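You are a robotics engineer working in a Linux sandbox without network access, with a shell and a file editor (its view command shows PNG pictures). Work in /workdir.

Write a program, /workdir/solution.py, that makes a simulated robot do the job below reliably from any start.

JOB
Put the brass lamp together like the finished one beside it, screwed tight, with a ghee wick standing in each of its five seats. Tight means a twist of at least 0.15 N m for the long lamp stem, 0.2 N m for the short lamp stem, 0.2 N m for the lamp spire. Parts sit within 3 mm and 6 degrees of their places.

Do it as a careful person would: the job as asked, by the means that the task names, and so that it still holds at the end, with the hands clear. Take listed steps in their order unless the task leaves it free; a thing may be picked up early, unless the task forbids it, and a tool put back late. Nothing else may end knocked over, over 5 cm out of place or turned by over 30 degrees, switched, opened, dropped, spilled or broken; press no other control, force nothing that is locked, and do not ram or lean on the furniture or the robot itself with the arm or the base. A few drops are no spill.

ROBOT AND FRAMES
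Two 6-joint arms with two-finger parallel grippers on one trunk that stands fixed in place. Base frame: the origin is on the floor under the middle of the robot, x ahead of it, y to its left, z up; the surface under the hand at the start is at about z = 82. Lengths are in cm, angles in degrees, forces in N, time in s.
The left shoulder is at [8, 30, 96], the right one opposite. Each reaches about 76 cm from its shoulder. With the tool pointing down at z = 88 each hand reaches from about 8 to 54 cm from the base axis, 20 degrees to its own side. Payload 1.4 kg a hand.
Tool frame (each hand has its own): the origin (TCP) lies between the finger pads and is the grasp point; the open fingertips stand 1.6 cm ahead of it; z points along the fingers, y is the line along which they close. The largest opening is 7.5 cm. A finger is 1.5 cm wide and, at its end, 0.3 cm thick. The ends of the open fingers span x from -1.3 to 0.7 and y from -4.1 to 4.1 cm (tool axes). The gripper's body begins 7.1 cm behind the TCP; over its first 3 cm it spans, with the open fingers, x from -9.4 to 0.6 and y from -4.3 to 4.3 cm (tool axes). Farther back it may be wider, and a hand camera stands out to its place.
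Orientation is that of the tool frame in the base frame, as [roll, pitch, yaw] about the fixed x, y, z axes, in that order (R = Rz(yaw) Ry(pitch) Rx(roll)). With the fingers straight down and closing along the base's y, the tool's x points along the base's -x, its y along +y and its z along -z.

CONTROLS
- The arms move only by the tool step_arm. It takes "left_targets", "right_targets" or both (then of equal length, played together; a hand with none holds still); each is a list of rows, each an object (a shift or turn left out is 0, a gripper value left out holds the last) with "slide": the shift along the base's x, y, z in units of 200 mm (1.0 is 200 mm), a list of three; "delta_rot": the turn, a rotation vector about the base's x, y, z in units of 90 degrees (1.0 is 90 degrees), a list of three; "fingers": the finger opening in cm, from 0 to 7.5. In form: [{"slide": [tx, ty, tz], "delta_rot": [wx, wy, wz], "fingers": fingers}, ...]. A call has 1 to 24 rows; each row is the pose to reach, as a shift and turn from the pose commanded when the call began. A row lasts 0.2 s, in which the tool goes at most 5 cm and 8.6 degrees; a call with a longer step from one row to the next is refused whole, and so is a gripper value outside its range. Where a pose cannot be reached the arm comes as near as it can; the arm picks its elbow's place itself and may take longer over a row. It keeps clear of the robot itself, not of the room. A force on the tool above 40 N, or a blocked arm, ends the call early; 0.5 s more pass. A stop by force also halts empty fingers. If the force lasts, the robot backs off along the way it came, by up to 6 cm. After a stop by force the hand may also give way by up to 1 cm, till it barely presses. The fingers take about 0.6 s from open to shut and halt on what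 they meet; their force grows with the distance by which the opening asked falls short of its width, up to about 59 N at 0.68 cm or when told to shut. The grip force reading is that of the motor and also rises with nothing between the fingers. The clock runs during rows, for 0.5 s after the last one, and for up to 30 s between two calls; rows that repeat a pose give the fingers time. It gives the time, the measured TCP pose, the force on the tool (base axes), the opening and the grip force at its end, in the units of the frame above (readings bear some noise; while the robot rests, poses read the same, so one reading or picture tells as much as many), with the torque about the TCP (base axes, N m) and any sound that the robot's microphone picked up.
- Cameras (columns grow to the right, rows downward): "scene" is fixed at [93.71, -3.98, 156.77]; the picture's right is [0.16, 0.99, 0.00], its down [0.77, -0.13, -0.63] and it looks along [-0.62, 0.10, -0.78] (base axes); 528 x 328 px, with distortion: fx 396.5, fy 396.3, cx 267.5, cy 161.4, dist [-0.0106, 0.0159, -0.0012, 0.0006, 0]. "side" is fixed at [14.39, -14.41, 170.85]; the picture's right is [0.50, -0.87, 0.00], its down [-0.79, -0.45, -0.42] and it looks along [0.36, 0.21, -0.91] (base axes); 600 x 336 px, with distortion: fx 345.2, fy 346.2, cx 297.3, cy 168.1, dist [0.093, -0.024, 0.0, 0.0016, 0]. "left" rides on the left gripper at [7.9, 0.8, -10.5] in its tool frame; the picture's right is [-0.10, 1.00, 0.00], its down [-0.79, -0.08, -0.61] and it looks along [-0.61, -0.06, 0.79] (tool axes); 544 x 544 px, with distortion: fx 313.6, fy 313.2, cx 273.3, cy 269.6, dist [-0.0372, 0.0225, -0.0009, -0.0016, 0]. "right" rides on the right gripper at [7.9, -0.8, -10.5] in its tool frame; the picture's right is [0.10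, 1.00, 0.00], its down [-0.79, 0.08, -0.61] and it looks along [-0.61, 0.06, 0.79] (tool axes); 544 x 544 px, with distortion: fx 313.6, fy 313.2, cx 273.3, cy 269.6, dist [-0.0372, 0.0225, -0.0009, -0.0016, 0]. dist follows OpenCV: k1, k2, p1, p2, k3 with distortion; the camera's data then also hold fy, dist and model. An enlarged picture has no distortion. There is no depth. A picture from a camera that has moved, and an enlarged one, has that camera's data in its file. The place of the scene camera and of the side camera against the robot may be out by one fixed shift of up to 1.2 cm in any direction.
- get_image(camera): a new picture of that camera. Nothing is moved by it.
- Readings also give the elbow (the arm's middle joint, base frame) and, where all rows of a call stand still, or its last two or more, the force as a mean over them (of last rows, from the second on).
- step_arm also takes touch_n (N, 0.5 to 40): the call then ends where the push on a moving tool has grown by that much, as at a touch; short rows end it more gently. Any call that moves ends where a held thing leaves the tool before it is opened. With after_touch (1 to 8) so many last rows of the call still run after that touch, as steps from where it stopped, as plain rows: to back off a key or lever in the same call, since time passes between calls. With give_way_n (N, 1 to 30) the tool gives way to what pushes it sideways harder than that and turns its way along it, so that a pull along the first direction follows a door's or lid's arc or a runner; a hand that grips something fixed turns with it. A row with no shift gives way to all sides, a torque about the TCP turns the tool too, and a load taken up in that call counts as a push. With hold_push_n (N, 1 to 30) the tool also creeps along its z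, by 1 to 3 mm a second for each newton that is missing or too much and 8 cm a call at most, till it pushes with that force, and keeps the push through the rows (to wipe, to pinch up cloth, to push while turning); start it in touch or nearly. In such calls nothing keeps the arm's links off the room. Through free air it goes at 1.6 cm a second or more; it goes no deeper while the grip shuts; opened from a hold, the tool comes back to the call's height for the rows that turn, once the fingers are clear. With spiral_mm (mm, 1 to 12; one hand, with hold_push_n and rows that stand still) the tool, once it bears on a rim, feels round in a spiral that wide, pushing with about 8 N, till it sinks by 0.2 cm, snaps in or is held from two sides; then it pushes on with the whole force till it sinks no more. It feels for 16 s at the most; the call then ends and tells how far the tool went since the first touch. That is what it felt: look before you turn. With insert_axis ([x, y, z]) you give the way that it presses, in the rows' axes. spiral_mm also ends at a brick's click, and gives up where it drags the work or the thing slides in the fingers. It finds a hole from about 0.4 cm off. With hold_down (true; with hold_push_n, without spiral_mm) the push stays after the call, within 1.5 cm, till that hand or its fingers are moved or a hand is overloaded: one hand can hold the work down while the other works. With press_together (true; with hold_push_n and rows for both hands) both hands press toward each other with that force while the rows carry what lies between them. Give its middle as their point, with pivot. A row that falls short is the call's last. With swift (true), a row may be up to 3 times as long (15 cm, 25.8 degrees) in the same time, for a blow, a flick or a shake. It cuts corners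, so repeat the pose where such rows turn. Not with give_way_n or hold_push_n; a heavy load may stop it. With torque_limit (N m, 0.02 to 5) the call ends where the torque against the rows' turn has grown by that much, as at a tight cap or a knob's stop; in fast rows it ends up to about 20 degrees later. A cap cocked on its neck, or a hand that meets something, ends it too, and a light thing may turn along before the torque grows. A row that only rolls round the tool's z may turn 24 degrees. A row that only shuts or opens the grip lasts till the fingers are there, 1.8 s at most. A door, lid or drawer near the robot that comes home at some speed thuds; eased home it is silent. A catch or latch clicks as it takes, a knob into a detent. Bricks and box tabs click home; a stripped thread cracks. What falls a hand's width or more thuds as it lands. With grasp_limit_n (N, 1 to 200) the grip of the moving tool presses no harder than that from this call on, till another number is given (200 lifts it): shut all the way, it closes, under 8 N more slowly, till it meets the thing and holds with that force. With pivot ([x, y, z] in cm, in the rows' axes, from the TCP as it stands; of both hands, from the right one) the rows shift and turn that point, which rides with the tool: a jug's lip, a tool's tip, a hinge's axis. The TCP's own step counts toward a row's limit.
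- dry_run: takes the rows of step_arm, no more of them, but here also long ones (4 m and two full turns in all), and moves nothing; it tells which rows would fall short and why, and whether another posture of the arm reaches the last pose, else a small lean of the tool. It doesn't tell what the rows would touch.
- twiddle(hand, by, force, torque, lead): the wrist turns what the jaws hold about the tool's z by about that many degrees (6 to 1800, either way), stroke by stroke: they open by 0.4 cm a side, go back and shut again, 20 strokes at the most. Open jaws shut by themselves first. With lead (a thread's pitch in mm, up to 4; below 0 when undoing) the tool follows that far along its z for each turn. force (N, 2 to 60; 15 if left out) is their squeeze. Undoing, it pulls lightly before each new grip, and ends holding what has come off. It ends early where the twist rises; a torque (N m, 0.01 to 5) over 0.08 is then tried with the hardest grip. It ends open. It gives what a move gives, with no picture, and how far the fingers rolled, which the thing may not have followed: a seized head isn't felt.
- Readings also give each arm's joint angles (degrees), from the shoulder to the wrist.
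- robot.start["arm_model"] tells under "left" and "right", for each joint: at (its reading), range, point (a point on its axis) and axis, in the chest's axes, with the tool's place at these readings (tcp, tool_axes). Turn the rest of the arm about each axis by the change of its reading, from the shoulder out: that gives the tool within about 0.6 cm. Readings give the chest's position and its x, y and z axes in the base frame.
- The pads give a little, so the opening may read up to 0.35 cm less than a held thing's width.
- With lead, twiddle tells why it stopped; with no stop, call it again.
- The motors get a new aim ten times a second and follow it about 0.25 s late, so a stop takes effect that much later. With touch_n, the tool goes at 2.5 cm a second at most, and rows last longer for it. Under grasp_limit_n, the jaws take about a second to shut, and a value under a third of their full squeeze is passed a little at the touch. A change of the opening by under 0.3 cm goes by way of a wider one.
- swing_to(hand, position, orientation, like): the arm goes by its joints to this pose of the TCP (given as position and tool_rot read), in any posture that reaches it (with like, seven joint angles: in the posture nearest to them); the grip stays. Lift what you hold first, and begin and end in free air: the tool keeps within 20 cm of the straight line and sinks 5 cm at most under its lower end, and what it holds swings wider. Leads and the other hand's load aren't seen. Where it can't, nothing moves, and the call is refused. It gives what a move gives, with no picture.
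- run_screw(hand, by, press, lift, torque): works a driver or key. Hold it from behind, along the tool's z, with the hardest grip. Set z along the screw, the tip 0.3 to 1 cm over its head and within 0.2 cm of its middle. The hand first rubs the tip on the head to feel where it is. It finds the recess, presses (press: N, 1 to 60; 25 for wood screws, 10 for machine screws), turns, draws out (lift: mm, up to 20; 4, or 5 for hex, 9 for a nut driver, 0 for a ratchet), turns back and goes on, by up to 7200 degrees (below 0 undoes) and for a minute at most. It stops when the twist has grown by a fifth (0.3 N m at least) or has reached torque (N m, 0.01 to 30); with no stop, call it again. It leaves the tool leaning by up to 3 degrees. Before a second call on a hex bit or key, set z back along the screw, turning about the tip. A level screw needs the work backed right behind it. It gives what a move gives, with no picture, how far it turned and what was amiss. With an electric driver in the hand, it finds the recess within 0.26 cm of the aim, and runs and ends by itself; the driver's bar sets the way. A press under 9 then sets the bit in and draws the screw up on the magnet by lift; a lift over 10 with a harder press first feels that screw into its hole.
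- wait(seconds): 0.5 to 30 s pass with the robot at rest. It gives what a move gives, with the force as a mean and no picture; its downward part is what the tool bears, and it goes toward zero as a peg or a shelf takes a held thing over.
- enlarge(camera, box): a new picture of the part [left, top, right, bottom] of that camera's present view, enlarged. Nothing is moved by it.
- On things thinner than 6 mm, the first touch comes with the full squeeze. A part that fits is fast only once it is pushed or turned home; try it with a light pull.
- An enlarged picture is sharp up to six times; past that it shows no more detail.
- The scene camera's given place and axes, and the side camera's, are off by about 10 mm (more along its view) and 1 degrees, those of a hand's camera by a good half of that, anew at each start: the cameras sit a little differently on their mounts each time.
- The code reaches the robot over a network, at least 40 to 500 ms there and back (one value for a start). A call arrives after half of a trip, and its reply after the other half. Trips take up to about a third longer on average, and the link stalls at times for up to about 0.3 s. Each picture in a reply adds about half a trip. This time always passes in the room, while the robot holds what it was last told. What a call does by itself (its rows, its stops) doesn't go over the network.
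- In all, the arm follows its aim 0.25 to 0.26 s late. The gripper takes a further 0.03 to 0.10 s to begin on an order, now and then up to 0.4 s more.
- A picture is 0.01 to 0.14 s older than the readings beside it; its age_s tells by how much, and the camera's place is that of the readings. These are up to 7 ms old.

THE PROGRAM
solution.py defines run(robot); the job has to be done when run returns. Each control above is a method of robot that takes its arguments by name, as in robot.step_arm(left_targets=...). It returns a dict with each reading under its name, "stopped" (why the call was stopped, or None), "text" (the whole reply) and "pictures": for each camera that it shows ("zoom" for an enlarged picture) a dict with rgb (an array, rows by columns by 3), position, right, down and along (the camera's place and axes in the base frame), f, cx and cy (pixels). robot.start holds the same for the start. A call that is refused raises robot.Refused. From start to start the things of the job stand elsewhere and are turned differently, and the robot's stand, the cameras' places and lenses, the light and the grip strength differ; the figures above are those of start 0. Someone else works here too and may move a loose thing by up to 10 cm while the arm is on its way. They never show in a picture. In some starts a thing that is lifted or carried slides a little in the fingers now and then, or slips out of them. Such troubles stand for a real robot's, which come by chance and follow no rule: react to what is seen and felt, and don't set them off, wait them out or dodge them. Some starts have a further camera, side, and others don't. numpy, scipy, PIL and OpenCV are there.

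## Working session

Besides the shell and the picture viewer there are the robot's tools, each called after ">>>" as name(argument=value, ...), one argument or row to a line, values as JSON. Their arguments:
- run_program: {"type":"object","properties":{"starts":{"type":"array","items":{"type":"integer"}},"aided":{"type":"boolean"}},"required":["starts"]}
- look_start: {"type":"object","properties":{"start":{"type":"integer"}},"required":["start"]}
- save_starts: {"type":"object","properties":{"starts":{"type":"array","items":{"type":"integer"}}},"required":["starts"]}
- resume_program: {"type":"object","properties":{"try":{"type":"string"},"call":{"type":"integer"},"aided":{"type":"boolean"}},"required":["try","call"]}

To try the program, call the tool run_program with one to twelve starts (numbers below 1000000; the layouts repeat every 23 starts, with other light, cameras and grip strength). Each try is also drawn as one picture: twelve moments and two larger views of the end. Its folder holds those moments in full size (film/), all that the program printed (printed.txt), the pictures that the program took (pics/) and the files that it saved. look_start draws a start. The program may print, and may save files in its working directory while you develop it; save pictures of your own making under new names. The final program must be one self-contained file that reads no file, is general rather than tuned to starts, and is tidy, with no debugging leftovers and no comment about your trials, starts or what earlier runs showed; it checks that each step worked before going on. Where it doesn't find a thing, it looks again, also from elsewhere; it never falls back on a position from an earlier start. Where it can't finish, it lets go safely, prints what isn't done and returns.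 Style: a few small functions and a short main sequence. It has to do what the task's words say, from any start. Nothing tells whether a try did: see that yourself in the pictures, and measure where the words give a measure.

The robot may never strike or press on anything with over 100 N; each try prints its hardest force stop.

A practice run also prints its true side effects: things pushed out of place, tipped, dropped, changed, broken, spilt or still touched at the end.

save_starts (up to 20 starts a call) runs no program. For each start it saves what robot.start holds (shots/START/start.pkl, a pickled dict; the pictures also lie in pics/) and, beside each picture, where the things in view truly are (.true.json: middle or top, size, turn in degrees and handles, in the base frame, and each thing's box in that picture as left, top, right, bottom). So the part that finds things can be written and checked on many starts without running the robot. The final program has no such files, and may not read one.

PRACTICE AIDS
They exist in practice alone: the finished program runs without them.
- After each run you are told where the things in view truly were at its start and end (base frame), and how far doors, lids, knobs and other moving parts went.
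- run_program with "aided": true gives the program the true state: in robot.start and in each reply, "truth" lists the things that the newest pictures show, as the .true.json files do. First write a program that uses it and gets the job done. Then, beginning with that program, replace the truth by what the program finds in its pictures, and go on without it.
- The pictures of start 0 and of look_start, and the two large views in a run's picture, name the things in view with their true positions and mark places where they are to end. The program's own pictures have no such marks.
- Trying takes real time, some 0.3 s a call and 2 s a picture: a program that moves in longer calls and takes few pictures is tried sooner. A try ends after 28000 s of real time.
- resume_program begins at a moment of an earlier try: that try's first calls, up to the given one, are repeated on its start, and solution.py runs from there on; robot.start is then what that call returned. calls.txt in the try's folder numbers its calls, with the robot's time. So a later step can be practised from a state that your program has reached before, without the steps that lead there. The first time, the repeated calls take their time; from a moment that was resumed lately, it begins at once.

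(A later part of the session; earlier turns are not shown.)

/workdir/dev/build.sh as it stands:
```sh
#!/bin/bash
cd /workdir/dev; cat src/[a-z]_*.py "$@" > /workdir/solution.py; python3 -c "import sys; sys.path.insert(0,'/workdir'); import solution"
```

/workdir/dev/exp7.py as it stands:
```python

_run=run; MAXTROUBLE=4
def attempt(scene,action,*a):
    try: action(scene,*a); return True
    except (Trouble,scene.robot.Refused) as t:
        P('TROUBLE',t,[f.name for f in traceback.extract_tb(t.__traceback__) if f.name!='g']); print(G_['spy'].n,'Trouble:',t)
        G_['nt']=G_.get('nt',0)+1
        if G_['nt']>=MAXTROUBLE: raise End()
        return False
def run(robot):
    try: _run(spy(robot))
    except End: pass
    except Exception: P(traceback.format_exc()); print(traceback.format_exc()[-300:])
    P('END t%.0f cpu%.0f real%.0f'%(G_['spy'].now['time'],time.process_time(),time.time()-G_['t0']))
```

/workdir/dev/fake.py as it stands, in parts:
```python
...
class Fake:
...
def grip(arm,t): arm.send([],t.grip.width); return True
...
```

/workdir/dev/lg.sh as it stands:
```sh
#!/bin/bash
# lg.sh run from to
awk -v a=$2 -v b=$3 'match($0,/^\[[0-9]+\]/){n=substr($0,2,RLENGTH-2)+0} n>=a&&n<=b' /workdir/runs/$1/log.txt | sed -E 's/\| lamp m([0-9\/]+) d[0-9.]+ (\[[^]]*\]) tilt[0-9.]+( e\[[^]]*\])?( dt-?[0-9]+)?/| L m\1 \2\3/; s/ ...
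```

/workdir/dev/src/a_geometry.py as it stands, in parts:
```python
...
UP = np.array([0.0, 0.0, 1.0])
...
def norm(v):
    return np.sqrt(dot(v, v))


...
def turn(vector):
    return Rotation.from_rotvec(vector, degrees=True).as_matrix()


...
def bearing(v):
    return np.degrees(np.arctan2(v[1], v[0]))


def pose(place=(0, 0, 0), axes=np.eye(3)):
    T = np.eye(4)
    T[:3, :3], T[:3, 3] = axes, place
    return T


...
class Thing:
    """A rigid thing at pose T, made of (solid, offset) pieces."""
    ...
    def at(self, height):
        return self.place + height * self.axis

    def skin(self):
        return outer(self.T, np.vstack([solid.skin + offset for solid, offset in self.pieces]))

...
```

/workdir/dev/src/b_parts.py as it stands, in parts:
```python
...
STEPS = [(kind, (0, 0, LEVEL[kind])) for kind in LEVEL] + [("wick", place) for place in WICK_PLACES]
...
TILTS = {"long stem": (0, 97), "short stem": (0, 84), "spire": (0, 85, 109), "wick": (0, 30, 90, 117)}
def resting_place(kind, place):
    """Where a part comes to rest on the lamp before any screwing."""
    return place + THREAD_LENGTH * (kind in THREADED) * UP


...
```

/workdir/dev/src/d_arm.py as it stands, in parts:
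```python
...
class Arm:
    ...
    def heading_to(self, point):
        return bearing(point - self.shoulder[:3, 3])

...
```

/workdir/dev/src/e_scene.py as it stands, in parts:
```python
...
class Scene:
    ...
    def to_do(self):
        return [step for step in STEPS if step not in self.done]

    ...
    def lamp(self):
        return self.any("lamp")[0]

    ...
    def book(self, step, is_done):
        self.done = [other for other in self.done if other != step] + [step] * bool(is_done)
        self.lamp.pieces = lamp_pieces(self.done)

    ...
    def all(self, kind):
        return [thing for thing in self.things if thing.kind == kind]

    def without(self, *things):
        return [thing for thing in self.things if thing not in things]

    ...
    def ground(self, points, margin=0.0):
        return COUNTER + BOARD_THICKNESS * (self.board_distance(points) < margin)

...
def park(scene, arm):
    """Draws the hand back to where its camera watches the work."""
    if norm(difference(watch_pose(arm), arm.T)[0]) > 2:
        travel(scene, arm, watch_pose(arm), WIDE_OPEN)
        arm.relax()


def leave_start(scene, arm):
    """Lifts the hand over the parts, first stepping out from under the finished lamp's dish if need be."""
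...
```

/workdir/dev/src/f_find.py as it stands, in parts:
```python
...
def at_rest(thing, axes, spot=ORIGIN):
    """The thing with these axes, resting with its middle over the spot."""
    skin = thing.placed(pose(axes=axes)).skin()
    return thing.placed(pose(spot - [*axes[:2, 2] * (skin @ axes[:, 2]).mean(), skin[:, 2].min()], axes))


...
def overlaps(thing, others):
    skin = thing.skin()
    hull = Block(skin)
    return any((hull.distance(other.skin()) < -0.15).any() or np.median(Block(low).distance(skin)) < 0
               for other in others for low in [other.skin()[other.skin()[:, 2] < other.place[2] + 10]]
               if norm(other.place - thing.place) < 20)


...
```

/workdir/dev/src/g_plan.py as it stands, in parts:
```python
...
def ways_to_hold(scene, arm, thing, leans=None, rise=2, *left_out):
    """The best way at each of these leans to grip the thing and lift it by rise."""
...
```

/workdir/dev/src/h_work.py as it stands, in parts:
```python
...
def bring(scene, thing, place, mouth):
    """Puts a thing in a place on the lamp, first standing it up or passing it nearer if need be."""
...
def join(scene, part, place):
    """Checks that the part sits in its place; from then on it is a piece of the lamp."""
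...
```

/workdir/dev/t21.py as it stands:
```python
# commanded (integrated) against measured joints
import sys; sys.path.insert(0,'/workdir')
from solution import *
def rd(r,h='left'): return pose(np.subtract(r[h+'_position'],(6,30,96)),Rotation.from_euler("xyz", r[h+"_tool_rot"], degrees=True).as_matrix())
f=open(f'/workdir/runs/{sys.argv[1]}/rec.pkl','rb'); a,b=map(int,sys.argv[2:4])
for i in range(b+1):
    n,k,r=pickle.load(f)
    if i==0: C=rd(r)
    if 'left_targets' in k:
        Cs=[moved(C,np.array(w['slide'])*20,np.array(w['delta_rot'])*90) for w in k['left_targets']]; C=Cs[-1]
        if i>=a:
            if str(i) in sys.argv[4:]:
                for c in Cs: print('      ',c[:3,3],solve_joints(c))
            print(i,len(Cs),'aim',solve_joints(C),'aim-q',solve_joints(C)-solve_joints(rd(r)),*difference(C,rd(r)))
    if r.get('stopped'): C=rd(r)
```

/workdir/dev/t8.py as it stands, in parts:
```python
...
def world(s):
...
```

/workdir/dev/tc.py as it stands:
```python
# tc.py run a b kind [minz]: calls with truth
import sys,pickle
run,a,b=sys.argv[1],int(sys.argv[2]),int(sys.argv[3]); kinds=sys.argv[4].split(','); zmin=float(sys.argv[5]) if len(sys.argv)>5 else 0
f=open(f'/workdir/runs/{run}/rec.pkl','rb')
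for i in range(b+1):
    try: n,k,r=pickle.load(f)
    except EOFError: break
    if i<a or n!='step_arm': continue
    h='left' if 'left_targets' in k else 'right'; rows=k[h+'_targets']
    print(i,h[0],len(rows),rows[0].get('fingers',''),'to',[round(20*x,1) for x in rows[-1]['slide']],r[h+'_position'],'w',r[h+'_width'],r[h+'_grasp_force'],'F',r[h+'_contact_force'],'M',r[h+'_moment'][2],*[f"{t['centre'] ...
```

```bash
cd /workdir/dev; head -14 ../runs/022_start0/printed.txt; ./build.sh dbg.py dbg2.py exp7.py; ./lg.sh 021_start107 690 705 200;  ./lg.sh 021_start107 800 1012 200 | grep -v "^ [a-z]* m[0-9]* \[.* 8[23]\.[0-9 ]*\]"
```

```text
7 (0, 0, 20) (0, 0, 0) [39.31, -30.11, 100.68] [-179.5, -0.6, -179.5] [0.1, 25.1, 0.0, 67.8, 87.8, 90.5, -0.4] ['n: row 5 (row 5: joint 4 at its end (1 is at the shoulder); short by 1.7 cm and 0.0 degrees)']
8 (0, 0, 0) (0, -45, 0) [39.53, -30.13, 101.15] [-179.0, 44.1, -179.3] [0.1, -16.0, 0.0, 119.5, 32.3, 90.6, -0.4] []
14 (39, 0, 0) (0, 0, 0) [66.73, -30.13, 100.85] [-179.0, 44.4, -179.4] [0.1, 58.6, 0.0, 18.4, 58.6, 90.6, -0.4] ['n: row 10 (row 10: the arm is stretched; short by 0.5 cm and 0.0 degrees)']
1 (0, 0, 0) (0, 0, 0) [66.7, -30.13, 99.4] [-179.0, 42.7, -179.4] [0.1, 61.1, 0.0, 16.0, 60.2, 90.6, -0.4] []
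5 (-12, 0, 0) (0, 0, 0) [54.99, -30.15, 101.08] [-179.0, 45.6, -179.4] [0.0, 16.9, 0.0, 87.4, 30.1, 90.6, -0.4] []
1 (-1, 0, 0) (0, 0, 0) [53.43, -30.12, 99.11] [-179.0, 42.7, -179.4] [0.1, 15.8, 0.0, 91.7, 29.7, 90.6, -0.4] []
16 (0, 0, 0) (0, 90, 0) [53.22, -30.16, 100.32] [-179.3, 16.2, -179.5] [0.1, 51.3, 0.0, 23.8, 88.7, 90.5, -0.4] ['n: row 6 (row 6: joint 4 at its end (1 is at the shoulder); short by 0.3 cm and 7.0 degrees)']
1 (0, 0, 0) (0, 0, 0) [53.49, -30.14, 100.27] [-179.3, 16.7, -179.5] [0.1, 51.9, 0.0, 22.8, 88.6, 90.5, -0.4] []
4 (0, 0, 0) (0, -20, 0) [53.48, -30.11, 99.83] [-179.1, 36.7, -179.4] [0.1, 20.9, 0.0, 80.5, 41.9, 90.6, -0.4] []
1 (2, 0, 0) (0, 0, 0) [55.42, -30.12, 100.89] [-179.1, 38.2, -179.4] [0.1, 24.4, 0.0, 73.7, 43.7, 90.6, -0.4] []
1 (2, 0, 0) (0, 0, 0) [57.3, -30.12, 101.09] [-179.1, 38.1, -179.4] [0.1, 29.5, 0.0, 65.7, 46.7, 90.6, -0.4] []
1 (2, 0, 0) (0, 0, 0) [59.18, -30.28, 101.13] [-179.1, 38.1, -179.5] [-0.1, 34.9, 0.0, 57.2, 49.8, 90.5, -0.4] []
1 (2, 0, 0) (0, 0, 0) [61.15, -30.24, 101.24] [-179.1, 38.1, -179.5] [0.0, 41.8, 0.0, 45.4, 54.7, 90.6, -0.4] []
1 (2, 0, 0) (0, 0, 0) [63.1, -30.05, 100.47] [-179.1, 36.9, -179.4] [0.2, 54.1, 0.0, 24.2, 64.8, 90.6, -0.4] []
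[692] look l tip 0.38 0.5
[692] -> find_yaw 158 dish [([56.4, 24.4, 99.8], 177.0, 0, 98.5)]
[695] l| L m84/75/72 [54.49 23.01 82. ] e[-1.91 -0.69 0. ]
[695] STATE wick t1196 cpu238 real2074
[695] set_wick 
[695] STATE move t1196 cpu239 real2075
[695] carry_out wick left take[ 1.55 -34.84 48. 48. ] leave[ 0.66 -37.47 48. 48. ] to [54.76 27.62 99.22] tilt0
[697] l| wick m95 d0.07 [34.17 8.02 82.04] tilt0.0 e[-2.03 -0.88 0.05] dt0
[699] l| wick m97 d0.03 [34.14 8.03 82.05] tilt0.0 e[-2.06 -0.87 0.06] dt0
[701] l| wick m30 d2.31 [34.76 6. 82.97] tilt0.0 e[-7.64 -3.8 0.98] dt0
[701] TROUBLE the wick is not where it was expected ['attempt', 'assemble', 'set_wick', 'bring', 'carry_out', 'pick_up', 'reach_for', 'look', 'look']
[701] free_hand left
[804] l| L m73 [54.42 22.95 82.16] e[-1.98 -0.75 0.16]
[807] -> grip w2.94 f54.6 at[0.23 0.01 0.35]
[810] -> stroke 0.38 lamp [] | foot [([57.2, 23.2, 84.2], -148.0, 0, 82.0)]
[812] find_yaw 68
[815] look l tip 0.38 0.4
[815] -> find_yaw 74 dish [([57.9, 23.2, 99.8], 91.0, 0, 98.5)]
[815] STATE move t1402 cpu317 real2345
[815] carry_out wick left take[ 1.52 -55.54 44. 44. ] leave[ 0.64 -2.42 44. 44. ] to [56.16 26.67 99.38] tilt0
[817] l| wick m82 d0.09 [38.13 -6.93 82.92] tilt0.0 e[-1.87 -0.93 0.03] dt0
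[819] l| wick m86 d0.05 [38.11 -6.89 82.94] tilt0.0 e[-1.89 -0.89 0.05] dt0
[821] l| wick m89 d0.01 [38.1 -6.89 82.94] tilt0.0 e[-1.9 -0.89 0.05] dt0
[825] -> grip w0.4 f9.2 at[0.1 0.01 0.83]
[826] -> pick_up w0.4 short[-0.02 -1.17 -0.03 0.28 -0.06 0.15] sag[-0. -0. -0. -0. -0. -0.] [38.33 -7.15 85.39] e[-1.89 -0.83 0. ] dt-0
[826] STATE fit t1421 cpu318 real2363
[826] fit_on [ 4.62 0. 17.22] 0.30
[831] l| wick m92/83/88 d0.47 [ 56.43 26.22 101.19] tilt0.9 e[-1.88 -0.81 0.2 ] dt-0 | L m78/70/68 [55.36 22.4 82.16] e[-1.84 -0.8 0.16] hold[ 0.12 -0.01 0.7 ]
[841] l| wick m80/78/89 d0.06 [ 56.7 26.87 100.08] tilt1.3 e[-1.77 -0.73 0.19] dt0 | L m73/70/66 [55.4 22.4 82.16] e[-1.8 -0.8 0.16] hold[ 0.08 -0.01 0.74]
[845] l| wick m73/77/64 d0.09 [56.82 27.01 99.42] tilt2.2 e[-1.72 -0.8 0.13] dt1 | L m74/70/67 [55.42 22.39 82.16] e[-1.78 -0.81 0.16] hold[ 0.06 -0.03 0.77]
[851] l| L m68/68/68 [55.39 22.4 82.16] e[-1.81 -0.8 0.16]
[851] TROUBLE the wick does not sit in its place ['attempt', 'assemble', 'set_wick', 'join']
[851] free_hand left
[853] free_hand right
[853] survey 
[888] look l tip 0.39 0.6
[890] look l tip 0.45 0.6
[892] look l tip 0.43 0.7
[895] l| L m75/70/64 [55.36 22.39 82.16] e[-1.84 -0.81 0.16]
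[895] -> survey 11 views lost [] done 7 
[895] STATE wick t1538 cpu385 real2557
[895] set_wick 
[895] STATE move t1538 cpu385 real2558
[895] carry_out wick left take[ 1.55 -51.4 48. 48. ] leave[ 1.24 -40.62 48. 48. ] to [51.57 25.03 99.38] tilt0
[897] l| wick m87 d0.16 [ 36.31 -11.06 82.94] tilt0.0 e[-1.79 -0.96 0.05] dt0
[899] l| wick m84 d0.09 [ 36.27 -10.99 82.97] tilt0.0 e[-1.83 -0.89 0.08] dt0
[901] l| wick m95 d0.02 [ 36.25 -11. 82.97] tilt0.0 e[-1.85 -0.9 0.08] dt0
[905] -> grip w0.41 f8.6 at[0.01 0.07 0.69]
[906] -> pick_up w0.41 short[-0.15 -1. -0.19 0.07 0.02 -0.02] sag[-0. -0. -0. -0. -0. -0.] [ 36.26 -11.09 85.19] e[-1.85 -0.99 -0. ] dt-1
[906] STATE fit t1579 cpu387 real2584
[906] fit_on [ 1.43 4.39 17.22] 0.30
[910] l| wick m72/62/85 d0.40 [ 52.02 24.98 101.61] tilt2.7 e[-1.85 -0.79 0.22] dt2 | L m73/66/66 [55.35 22.41 82.16] e[-1.85 -0.79 0.16] hold[ 0.03 -0.07 0.61]
[918] l| wick m64/53/81 d0.10 [ 51.51 25.14 100.05] tilt1.6 e[-1.78 -0.81 0.16] dt-2 | L m69/65/66 [55.35 22.4 82.16] e[-1.85 -0.8 0.16] hold[ 0.04 -0.03 0.65]
[925] l| wick m77/61/78 d0.23 [ 51.55 25.24 100.23] tilt1.6 e[-1.82 -0.8 0.24] dt-1 | L m70/66/66 [55.34 22.41 82.16] e[-1.86 -0.79 0.16] hold[-0.02 -0.04 0.7 ]
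[931] l| wick m60/80/85 d0.25 [ 51.53 24.8 100.11] tilt0.5 e[-1.78 -0.79 0.22] dt-4 | L m70/65/66 [55.34 22.41 82.16] e[-1.86 -0.79 0.16] hold[-0.01 -0.03 0.69]
[943] l| wick m70/77/75 d0.05 [ 51.55 25.03 100.2 ] tilt0.8 e[-1.77 -0.77 0.21] dt-3 | L m69/65/67 [55.34 22.41 82.16] e[-1.86 -0.79 0.16] hold[ 0.02 -0.04 0.67]
[947] l| wick m65/68/81 d0.18 [51.64 25.04 99.47] tilt0.4 e[-1.86 -0.75 0.18] dt-2 | L m68/65/67 [55.34 22.4 82.16] e[-1.86 -0.8 0.16] hold[ 0.04 -0.04 0.62]
[953] l| L m69/68/67 [55.37 22.4 82.16] e[-1.83 -0.8 0.16]
[953] STATE wick t1636 cpu417 real2684
[953] set_wick 
[953] STATE move t1636 cpu417 real2685
[953] carry_out wick left take[ 1.52 -42.37 56. 56. ] leave[ 1.16 33.95 56. 56. ] to [51.68 19.62 99.38] tilt0
[955] l| wick m89 d0.24 [38.24 -2.02 82.92] tilt0.0 e[-1.76 -1.02 0.03] dt0
[957] l| wick m92 d0.05 [38.24 -2.07 82.92] tilt0.0 e[-1.76 -1.07 0.03] dt0
[959] l| wick m93 d0.11 [38.26 -1.96 82.91] tilt0.0 e[-1.74 -0.96 0.02] dt0
[963] -> grip w0.23 f14.4 at[0.31 0.04 0.81]
[964] -> pick_up w0.28 short[-0.03 -0.89 -0.21 0.11 -0.18 0. ] sag[-0. -0. -0. -0. -0. -0.] [38.46 -2.18 85.08] e[-1.85 -1.08 -0.01] dt-3
[964] STATE fit t1658 cpu419 real2704
[964] fit_on [-3.74 2.72 17.22] 0.30
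[968] l| wick m91/80/82 d0.27 [ 51.86 19.4 101.44] tilt3.1 e[-1.77 -0.72 0.25] dt0 | L m65/65/63 [55.37 22.44 82.16] e[-1.83 -0.76 0.16] hold[0.36 0.03 0.55]
[978] l| wick m67/69/74 d0.20 [51.6 19.9 99.9] tilt1.3 e[-1.82 -0.77 0.21] dt0 | L m67/65/64 [55.32 22.43 82.16] e[-1.88 -0.77 0.16] hold[0.38 0.04 0.55]
[986] l| wick m83/60/67 d0.11 [ 51.61 19.56 100.13] tilt1.6 e[-1.82 -0.78 0.24] dt-0 | L m66/65/64 [55.32 22.43 82.16] e[-1.88 -0.77 0.16] hold[0.42 0.04 0.49]
[990] l| wick m67/70/78 d0.12 [51.65 19.53 99.49] tilt1.9 e[-1.83 -0.72 0.2 ] dt1 | L m70/66/65 [55.32 22.42 82.16] e[-1.88 -0.78 0.16] hold[0.39 0.03 0.55]
[996] l| L m68/67/65 [55.36 22.41 82.16] e[-1.84 -0.79 0.16]
[996] STATE wick t1697 cpu441 real2768
[996] set_wick 
[996] STATE move t1697 cpu441 real2769
[996] carry_out wick left take[ 1.51 -45.59 52. 52. ] leave[ 0.55 15.36 52. 52. ] to [56.87 18.05 99.38] tilt0
[998] l| wick m99 d0.12 [ 42.19 -24.2 82.08] tilt0.0 e[-1.71 -1. 0.09] dt0
[1000] l| wick m100 d0.17 [ 42.26 -24.09 82.18] tilt0.0 e[-1.64 -0.89 0.19] dt0
[1002] l| wick m99 d0.16 [ 42.2 -23.96 82.25] tilt0.0 e[-1.7 -0.76 0.26] dt0
[1007] TROUBLE the fingers did not close on the wick ['attempt', 'assemble', 'set_wick', 'bring', 'carry_out', 'pick_up', 'grip']
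[1007] free_hand left
[1012] free_hand right
[1012] survey 
```

```bash
cd /workdir/dev; python3 tc.py 021_start107 1001 1012 wick 83.55 | cut -c1-120; python3 t21.py 021_start107 1001 1007; grep -h -B3 "grip w0\." ../runs/02[01]*/log.txt | grep "grip w" | awk '{print $4,$5,$6,$7,$8,$9}' | sort | column -c 200
```

```text
1001 l 2  to [1.6, -1.1, -3.4] [42.83, -22.61, 87.54] w 1.94 0.1 F [-7.9, 12.1, 0.0] M 0.01 [61.7, 23.2, 100.8]t0 [53.5,
1003 l 1  to [0.2, -0.5, -1.3] [42.96, -23.14, 86.1] w 1.94 0.1 F [-7.5, 10.7, 0.4] M -0.08 [61.7, 23.2, 100.8]t0 [53.5,
1004 l 1  to [0.1, 0.3, 1.4] [43.26, -23.13, 86.55] w 1.94 0.1 F [2.6, -4.3, -3.0] M 0.04 [61.7, 23.2, 100.8]t0 [53.5, 2
1005 l 1  to [-0.1, -0.0, -0.0] [43.24, -23.14, 86.52] w 1.94 0.0 F [2.8, -5.7, -1.1] M -0.04 [61.7, 23.2, 100.8]t0 [53.
1006 l 1  to [-0.1, 0.1, -0.1] [43.15, -22.98, 86.42] w 1.94 0.0 F [7.3, -12.8, -2.0] M 0.0 [61.7, 23.2, 100.8]t0 [53.5,
1007 l 4 0.22 to [0.0, 0.0, 0.0] [43.16, -22.98, 86.93] w 0.26 0.0 F [1.8, -3.2, -1.4] M 0.03 [61.7, 23.2, 100.8]t0 [53.
1008 l 1  to [0.1, -0.2, -0.2] [43.14, -22.96, 86.89] w 0.26 0.0 F [-2.3, 3.1, -0.3] M 0.04 [61.7, 23.2, 100.8]t0 [53.5,
1009 l 1 2.26 to [0.0, 0.0, 0.0] [43.2, -23.01, 87.08] w 2.24 0.1 F [-3.4, 5.1, -0.5] M 0.01 [61.7, 23.2, 100.8]t0 [53.5
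1010 l 12  to [-3.9, 4.2, 10.0] [39.75, -19.0, 96.32] w 2.24 0.1 F [1.1, 1.5, -1.1] M -0.05 [61.7, 23.2, 100.8]t0 [53.5,
1011 l 22 7.5 to [-12.2, 44.9, 7.6] [27.43, 26.41, 104.66] w 7.46 0.0 F [2.8, 0.7, 1.8] M 0.06 [61.7, 23.2, 100.8]t0 [53
1012 l 1  to [0.4, 0.3, 0.2] [27.47, 26.44, 104.62] w 7.46 0.0 F [-0.9, -1.5, -0.9] M 0.03 [61.7, 23.2, 100.8]t0 [53.5, 
1001 2 aim [-56.2   54.35  63.88   9.02   7.33  -9.27] aim-q [ 0.02  0.66 -0.22 -0.46  0.19 -0.03] [ 0.13 -0.07 -0.43] [ 0.04 -0.09  0.19]
1003 1 aim [-56.22  56.92  61.8    8.77   7.13  -9.85] aim-q [ 0.14  0.55 -0.35 -0.37  0.05 -0.44] [ 0.21 -0.07 -0.25] [-0.36  0.14  0.45]
1004 1 aim [-56.04  54.83  62.9    9.15   7.11  -9.46] aim-q [ 0.1  -1.33  1.05  0.01  0.07 -0.17] [-0.03  0.26  0.7 ] [-0.29 -0.08  0.26]
1005 1 aim [-56.1   54.69  63.12   9.16   7.09  -9.82] aim-q [ 0.04 -1.46  1.18  0.12  0.01 -0.28] [-0.14  0.27  0.72] [-0.28  0.07  0.22]
1006 1 aim [-56.11  54.58  63.27   9.47   7.11  -9.62] aim-q [ 0.02 -1.41  1.07  0.12  0.08 -0.13] [-0.12  0.23  0.75] [-0.23 -0.09  0.15]
1007 4 aim [-56.11  54.58  63.27   9.47   7.11  -9.62] aim-q [-0.03 -0.9   1.13 -0.22  0.22 -0.09] [-0.13  0.23  0.24] [ 0.04 -0.05  0.19]bash: column: command not found
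```

View /workdir/runs/021_start107/look1002.jpg

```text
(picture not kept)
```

```bash
cd /workdir/dev; cat t8.py | head -40; python3 - <<'E'
import sys; sys.path.insert(0,'/workdir')
from solution import *
import t8
for s in (3,6,12):
    w=t8.world(s); print(s,'board',w.board.place)
    for t in w.things: print('  ',t.kind,t.place,t.axis if t.leans else '')
E
```

```text
import sys; sys.path.insert(0,'/workdir')
from solution import *
import json,glob
from multiprocessing import Pool
def load(s):
    st=pickle.load(open(f'/workdir/shots/{s}/start.pkl','rb')); d={}
    for f in glob.glob(f'/workdir/shots/{s}/pics/*.true.json'):
        j=json.load(open(f)); j=j if isinstance(j,list) else j.get('things',j)
        for t in j: d[t['name'],tuple(t['centre'])]=t
    return st,list(d.values())
class R: pass
def world(s):
    r=R(); r.start,truth=load(s); sc=Scene(r); th=truth_things(truth)
    for t in truth:
        if t['name'] in NAMES and t['tilt']>0:
            p=np.array([*t['centre'][:2],82.]); th.append(at_rest(Thing(NAMES[t['name']],pose()),turn((t['yaw']-90)*UP)@turn([0,t['tilt'],0]),p))
    sc.things=[t for t in th if t.kind!='board']; sc.board=([t for t in th if t.kind=='board']+[Thing('board',pose([41.5,-1,82]))])[0]
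    sc.all('foot')[0].kind='lamp'
    pts=np.vstack([t.place for t in sc.things]+[sc.board.skin()])[:,:2]
    sc.zone=Block([(x,y,z) for x,y in pts for z in (0,200)])
    for a in sc.arms: a.q=a.joints_for(reach_pose(a,15*a.side,20,101,-65*a.side,28))
    return sc
def one(s):
    sc=world(s); t0=time.time(); o=f'{s}: r{norm((sc.lamp.place-sc.left.shoulder[:3,3])[:2]):.0f} d{norm(sc.lamp.place-sc.all("finished lamp")[0].place):.0f} '
    def bring(th,place,rise):
        nonlocal o
        goal=th.placed(sc.lamp.T@pose(place)); o+='| '+th.kind[:2]+' '
        for k in range(4):
            m=next_move(sc,th,goal,rise)
            if not m.ease: o+='FAIL '; break
            o+=f'{m.arm.name[0].upper()}{m.take.lean}'+(f'>{m.leave.lean}' if th.lies else '')+(f'({m.take.ease:.1f})' if m.take.ease<1 else '')+' '; th.T=m.goal.T
            if m.goal is goal: break
        th.T=goal.T
        if th.kind in PUSH:
            try: l,h=widest_sweep(sc,th); o+=f'[{l} {h[0]-h[-1]:.0f}]'
            except Trouble: o+='[NONE]'
        sc.things.remove(th); sc.lamp.pieces=sc.lamp.pieces+pieces_at(th.kind,place)
    for k in list(LEVEL)[1:]:
        loose=[t for t in sc.things if t.kind in GRIP]
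        for th in loose:
3 board [51.5 -1.  82. ]
   lamp [53.4 27.  82. ] 
   collar [52.5 -9.  82.9] 
   dish [58.31  6.49 82.9 ] 
   wick [41.1 11.3 82.9] 
   wick [40.   4.  82.9] 
   wick [44.4  2.2 82.9] 
   wick [ 46.2 -21.2  82. ] 
   short stem [41.4 23.2 82. ] 
   spire [39.2 16.5 82. ] 
   finished lamp [55.39 50.13 82.  ] 
   wick [33.49 -5.13 83.55] [ 0.57  0.68 -0.45]
   long stem [71.42 -3.73 84.24] [ 0.69 -0.71 -0.12]
6 board [56.5 -6.  82. ]
   lamp [52.6 18.3 82. ] 
   collar [ 57.5 -14.   82.9] 
   dish [61.56 -1.96 82.9 ] 
   wick [42.6 23.6 82. ] 
   wick [41.8 18.3 82. ] 
   wick [45.  -6.  82.9] 
   wick [40.6 -9.7 82. ] 
   wick [ 45.  -16.   82.9] 
   long stem [ 66.5 -14.8  82.9] 
   short stem [38.4 -3.1 82. ] 
   finished lamp [59.2  43.35 82.  ] 
   spire [45.73 15.23 83.34] [ 0.1  -0.99  0.09]
12 board [52.6 -0.1 82. ]
   lamp [46.8 23.8 82. ] 
   collar [53.3 -8.1 82.9] 
   dish [57.77  3.7  82.9 ] 
   wick [35.  13.9 82. ] 
   wick [40.1  7.7 82.9] 
   wick [34.8  3.6 82. ] 
   wick [ 38.5 -16.4  82. ] 
   short stem [37.  21.8 82. ] 
   spire [58.  20.7 82. ] 
   finished lamp [56.78 43.69 82.  ] 
   wick [35.82 -9.05 83.55] [-0.39  0.8  -0.45]
   long stem [ 45.34 -26.41  84.24] [-0.29  0.95 -0.12]
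```

```bash
cd /workdir; ls shots/3 shots/3/pics; python3 -c "
import cv2,glob
im=cv2.imread(glob.glob('shots/3/pics/*scene.png')[0]); cv2.imwrite('pics/m.png',cv2.resize(im,None,fx=2.2,fy=2.2,interpolation=cv2.INTER_CUBIC))"
```

```text
shots/3:
pics
start.pkl

shots/3/pics:
000_left.json
000_left.png
000_left.true.json
000_right.json
000_right.png
000_right.true.json
000_scene.json
000_scene.png
000_scene.true.json
000_side.json
000_side.png
000_side.true.json
```

View /workdir/pics/m.png

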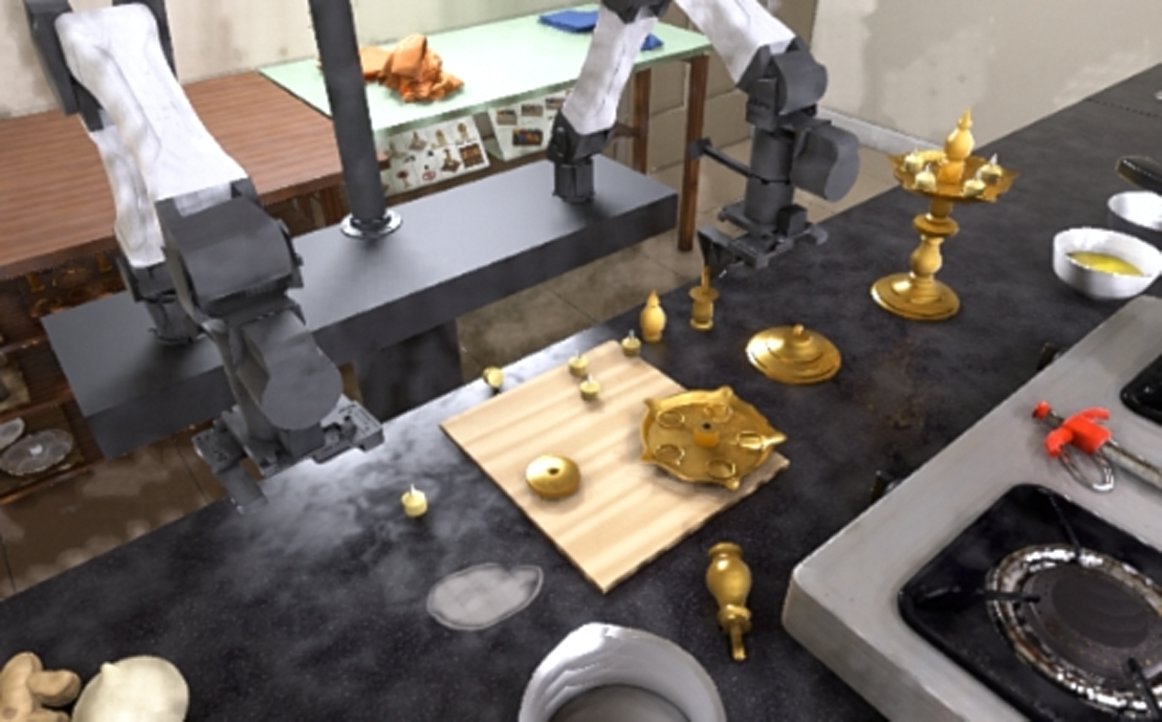

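```bash
cd /workdir/dev; cat > drop.py <<'E'
# can the planner recover a dropped part?
import sys; sys.path.insert(0,'/workdir')
from fake import *
def scene_for(seed):
    rng=np.random.default_rng(seed); s=seed%23; s=s+(s==3); w=t8.world(s); r=Fake(w.robot.start); sc=Scene(r)
    sc.things,sc.board,sc.zone,sc.home=w.things,w.board,w.zone,w.lamp.place.copy()
    for a in sc.arms: leave_start(sc,a); park(sc,a)
    i=[0,2,4,5+rng.integers(5)][seed%4]
    for k,p in STEPS[:i]: sc.things.remove(sc.all(k)[0]); sc.book((k,p),True)
    kind,place=STEPS[i]; t=sc.all(kind)[0]; p0=t.at(2)
    while 1:
        spot=p0+rng.uniform(0,1)**1.5*(sc.lamp.place-p0)+rng.normal(0,4,3); spot[2]=sc.ground(spot)
        t.T=at_rest(t,turn(rng.uniform(0,360)*UP)@turn([0,[x for x in TILTS[kind] if x>50][-rng.integers(2)],0]),spot).T
        if spot[0]>sc.board.place[0]-20 and cKDTree(np.vstack([o.skin() for o in sc.without(t)])).query(t.skin())[0].min()>.25 and not overlaps(t,sc.without(t)): break
    return sc,t,place
def one(seed):
    O.clear(); sc,t,place=scene_for(seed); t0=time.process_time(); p=t.at(t.grip.height)
    near=min(sc.without(t),key=lambda o:cKDTree(o.skin()[:,:2]).query(p[:2])[0])
    o=f'{seed} {t.kind} at{p[:2].round(0)} off{[round((bearing(t.axis)-a.heading_to(p)+180)%360-180) for a in sc.arms]} r{[round(norm((p-a.shoulder[:3,3])[:2])) for a in sc.arms]} near {near.kind} {cKDTree(near.skin()[:,:2]).query(p[:2])[0]:.1f} L{norm((p-sc.lamp.place)[:2]):.0f}'
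    try:
        if t.kind=='wick': place=sc.to_do[0][1]; sc.lamp.T=pose(sc.lamp.place,turn((sc.left.heading_to(sc.lamp.place)+120-bearing(place))*UP))
        S.bring(sc,t,resting_place(t.kind,np.array(place)),.5); res='OK'
    except Trouble as e: res='FAIL '+str(e)[-24:]
    return f'{res} {o} '+' '.join(O)+f' cpu{time.process_time()-t0:.0f}'
if __name__=='__main__':
    for o in Pool(2).imap(one,[int(x) for x in sys.argv[1:]] or range(80)): print(o,flush=True)
E
./build.sh dbg.py; time OMP_NUM_THREADS=1 python3 drop.py > /tmp/drop0; grep -c ^OK /tmp/drop0; grep ^FAIL /tmp/drop0
```

```text
44
FAIL t be brought to the lamp 0 long stem at[ 61. -11.] off[5, -50] r[69, 58] near dish 3.3 L35  cpu2
FAIL t be brought to the lamp 1 short stem at[26.  7.] off[97, -14] r[30, 42] near wick 4.2 L26  cpu1
FAIL t be brought to the lamp 2 spire at[41. -4.] off[-54, -135] r[49, 44] near wick 2.3 L25  cpu0
FAIL t be brought to the lamp 4 long stem at[46. 12.] off[3, -67] r[44, 58] near lamp 1.3 L7  cpu0
FAIL t be brought to the lamp 7 wick at[53.  8.] off[-20, -84] r[52, 60] near lamp 1.9 L10  cpu0
FAIL t be brought to the lamp 8 long stem at[ 67. -20.] off[132, 83] r[79, 61] near dish 10.0 L41  cpu0
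FAIL t be brought to the lamp 16 long stem at[59. 22.] off[75, 22] r[53, 74] near lamp 1.9 L7  cpu0
FAIL t be brought to the lamp 19 wick at[41. 31.] off[-27, -86] r[35, 70] near lamp 2.2 L9  cpu0
FAIL t be brought to the lamp 20 long stem at[35. -9.] off[-76, -166] r[48, 36] near wick 3.4 L43  cpu0
FAIL t be brought to the lamp 26 spire at[46. 10.] off[-137, 153] r[45, 57] near lamp 1.8 L9  cpu0
FAIL t be brought to the lamp 29 short stem at[42.  4.] off[44, -36] r[44, 49] near spire 6.5 L18  cpu6
FAIL t be brought to the lamp 30 spire at[39. 20.] off[-31, -104] r[35, 60] near wick 8.9 L18  cpu4
FAIL t be brought to the lamp 31 wick at[ 37. -13.] off[68, -15] r[53, 35] near wick 4.5 L33  cpu4
FAIL t be brought to the lamp 32 long stem at[ 58. -12.] off[5, -53] r[67, 55] near collar 3.3 L36  cpu7
FAIL t be brought to the lamp 33 short stem at[49. 15.] off[106, 40] r[45, 62] near lamp 3.1 L9  cpu5
FAIL t be brought to the lamp 34 spire at[65. 16.] off[-63, -114] r[60, 75] near lamp 1.7 L9  cpu0
FAIL t be brought to the lamp 35 wick at[38. 19.] off[78, 2] r[34, 59] near lamp 2.0 L10  cpu8
FAIL t be brought to the lamp 37 short stem at[59. 11.] off[121, 64] r[57, 67] near dish 2.9 L14  cpu0
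FAIL t be brought to the lamp 39 wick at[52. -1.] off[-41, -108] r[55, 54] near lamp 20.2 L28  cpu4
FAIL t be brought to the lamp 40 long stem at[50. -4.] off[114, 45] r[55, 51] near dish 2.8 L25  cpu0
FAIL t be brought to the lamp 42 spire at[51. 28.] off[-7, -61] r[45, 73] near lamp 2.2 L9  cpu0
FAIL t be brought to the lamp 44 long stem at[ 53. -10.] off[24, -39] r[62, 51] near dish 3.4 L34  cpu0
FAIL t be brought to the lamp 46 spire at[34.  5.] off[72, -21] r[37, 45] near wick 5.8 L28 spL-8>-16(0.3)/0.5* spL48>48* spL48>48* spL48>48* cpu8
FAIL t be brought to the lamp 49 short stem at[41.  8.] off[36, -42] r[42, 52] near spire 4.9 L12  cpu0
FAIL t be brought to the lamp 52 long stem at[ 63. -13.] off[58, 4] r[71, 59] near collar 2.8 L33  cpu0
FAIL t be brought to the lamp 53 short stem at[48.  6.] off[62, -9] r[48, 55] near dish 3.8 L14  cpu0
FAIL t be brought to the lamp 56 long stem at[ 67. -10.] off[118, 67] r[73, 65] near dish 13.1 L34  cpu0
FAIL t be brought to the lamp 57 short stem at[55. 23.] off[64, 9] r[49, 72] near finished lamp 3.2 L9  cpu0
FAIL t be brought to the lamp 58 spire at[40. 18.] off[71, -4] r[36, 59] near lamp 0.9 L9  cpu6
FAIL t be brought to the lamp 61 short stem at[50. 17.] off[16, -48] r[46, 64] near lamp 3.1 L9  cpu7
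FAIL t be brought to the lamp 62 spire at[45. 22.] off[-15, -80] r[40, 65] near lamp 2.1 L9  cpu0
FAIL t be brought to the lamp 63 wick at[44. 21.] off[76, 9] r[39, 63] near lamp 0.1 L7  cpu1
FAIL t be brought to the lamp 66 spire at[48. 35.] off[-176, 134] r[42, 77] near lamp 0.6 L7  cpu0
FAIL t be brought to the lamp 68 long stem at[55.  9.] off[-88, -149] r[53, 63] near lamp 1.9 L8  cpu0
FAIL t be brought to the lamp 70 spire at[30. 21.] off[26, -59] r[26, 56] near lamp 7.4 L14  cpu6
FAIL t be brought to the lamp 72 long stem at[ 59. -22.] off[156, 104] r[75, 54] near collar 11.8 L43  cpu0
real	2m24.955s
user	4m45.799s
sys	0m0.167s
```

```bash
cd /workdir/dev; cat > t22.py <<'E'
import sys; sys.path.insert(0,'/workdir')
from fake import *
w=t8.world(0); sc=Scene(Fake(w.robot.start)); sc.board=Thing('board',pose([200,200,82])); arm=sc.left
def rng(ws):
    s=sorted(round(w.slant) for w in ws if w.ease>.3); a=[x for x in s if x<0]; b=[x for x in s if x>=0]
    return ' '.join(f'{x[0]}..{x[-1]}' for x in (a,b) if x)
for kind,tilt in (('short stem',84),('wick',117)):
  print(kind)
  for r in (20,26,32,38,44,50,56,62):
    spot=np.array([6+r,30,82.]); t=Thing(kind,pose(spot))
    print(r,'up',rng(ways_to_hold(sc,arm,t,range(-72,72,4))).ljust(16),*[f'|{off}: '+rng(ways_to_hold(sc,arm,at_rest(t,turn(off*UP)@turn([0,tilt,0]),spot),range(-64,64,4))).ljust(17) for off in (0,30,60,90,120,150,180)])
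E
python3 t22.py; grep -h -B1 "held thing left" ../runs/0{1[5-9],2}*/log.txt | cut -c1-110
```

```text
short stem
20 up -56..-4 0..56    |0: 72..120           |30: -112..-112 68..128 |60: -128..-76 60..128 |90: -124..-56 40..108 |120: -104..-36 40..84  |150: -96..-36          |180: -96..-44         
26 up -56..-4 0..60    |0: 76..128           |30: 72..136           |60: -128..-80 64..136 |90: -124..-52 40..112 |120: -100..-32 40..84  |150: -92..-32          |180: -92..-36         
32 up -56..-4 0..60    |0: 80..136           |30: 80..136           |60: -128..-80 72..136 |90: -116..-48 44..116 |120: -92..-32 40..84   |150: -88..-32          |180: -88..-32         
38 up -56..-4 0..60    |0: 84..136           |30: 84..136           |60: -128..-80 84..136 |90: -104..-56 56..108 |120: -84..-32 40..80   |150: -80..-32          |180: -80..-32         
44 up -56..-12 12..60  |0: 92..136           |30: 92..136           |60: -128..-84 92..136 |90:                   |120: -72..-32 40..80   |150: -72..-32          |180: -72..-32         
50 up -56..-24 20..60  |0: 100..136          |30: 100..136          |60: -128..-96 108..136 |90:                   |120: -56..-32 40..68   |150: -64..-32          |180: -64..-32         
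56 up -56..-44 28..60  |0: 108..136          |30: 112..136          |60: -128..-116 132..136 |90:                   |120: -36..-32 40..52   |150: -52..-32          |180: -56..-32         
62 up 40..60           |0: 120..136          |30: 124..136          |60:                   |90:                   |120:                   |150: -40..-32          |180: -44..-32         
wick
20 up -48..-4 0..56    |0: 105..153          |30: 101..161          |60: -157..-113 93..161 |90: -157..-89 77..145 |120: -141..-73 77..121 |150: -133..-73         |180: -129..-81        
26 up -48..-4 0..56    |0: 109..165          |30: 105..165          |60: -157..-113 97..165 |90: -157..-85 77..149 |120: -137..-69 77..121 |150: -129..-69         |180: -125..-69        
32 up -48..-4 0..56    |0: 113..165          |30: 113..165          |60: -157..-117 105..165 |90: -157..-81 77..153 |120: -129..-69 77..117 |150: -121..-69         |180: -121..-69        
38 up -48..-4 0..56    |0: 117..165          |30: 117..165          |60: -157..-117 117..165 |90: -145..-89 89..145 |120: -117..-69 77..117 |150: -117..-69         |180: -113..-69        
44 up -48..-8 12..56   |0: 125..165          |30: 125..165          |60: -157..-117 125..165 |90:                   |120: -105..-69 77..117 |150: -109..-69         |180: -109..-69        
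50 up -48..-20 16..56  |0: 133..165          |30: 133..165          |60: -157..-129 141..165 |90:                   |120: -93..-69 77..105  |150: -101..-69         |180: -101..-69        
56 up -48..-40 28..56  |0: 141..165          |30: 145..165          |60: -157..-149 161..165 |90:                   |120: -73..-69 77..85   |150: -89..-69          |180: -93..-69         
62 up 36..56           |0: 153..165          |30: 157..165          |60:                   |90:                   |120:                   |150: -77..-69          |180: -81..-69         
    raise Trouble(f"the {self.name} arm was stopped: {reply['stopped']}")
<run_path>.Trouble: the left arm was stopped: stopped in row 15 (left hand): the held thing left the tool; the
--
[854]  look l tip 0.44 0.3 | wick m0/47/32 d3.01 [41.83 33.53 99.72] tilt32.0 e[-0.46 -0.68  0.02] dt8 | lamp 
[856] TROUBLE the left arm was stopped: stopped in row 5 (left hand): the held thing left the tool; the comman
--
[45] put_down 
[47] TROUBLE the right arm was stopped: stopped in row 7 (right hand): the held thing left the tool; the comma
--
[926] free_hand left
[927] TROUBLE the left arm was stopped: stopped in row 1 (left hand): the held thing left the tool; the comman
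--
[91] put_down 
[93] TROUBLE the right arm was stopped: stopped in row 1 (right hand): the held thing left the tool; the comma
--
[880]   -> grip w0.68 f4.2 at[ 0.12 -0.12  0.79]
[881] TROUBLE the right arm was stopped: stopped in row 3 (right hand): the held thing left the tool; the comm
--
[585] fit_on [ 4.62  0.   17.22] 0.30
[587] TROUBLE the left arm was stopped: stopped in row 17 (left hand): the held thing left the tool; the comma
--
[653] put_down 
[655] TROUBLE the left arm was stopped: stopped in row 8 (left hand): the held thing left the tool; the comman
--
[729] put_down 
[730] TROUBLE the left arm was stopped: stopped in row 8 (left hand): the held thing left the tool; the comman
--
[452] fit_on [ 0.    0.   19.78] 0.56
[454] TROUBLE the left arm was stopped: stopped in row 1 (left hand): the held thing left the tool; the comman
--
[183] put_down 
[185] TROUBLE the right arm was stopped: stopped in row 4 (right hand): the held thing left the tool; the comm
--
[277] fit_on [ 0.    0.   12.34] 0.56
[279] TROUBLE the left arm was stopped: stopped in row 10 (left hand): the held thing left the tool; the comma
```

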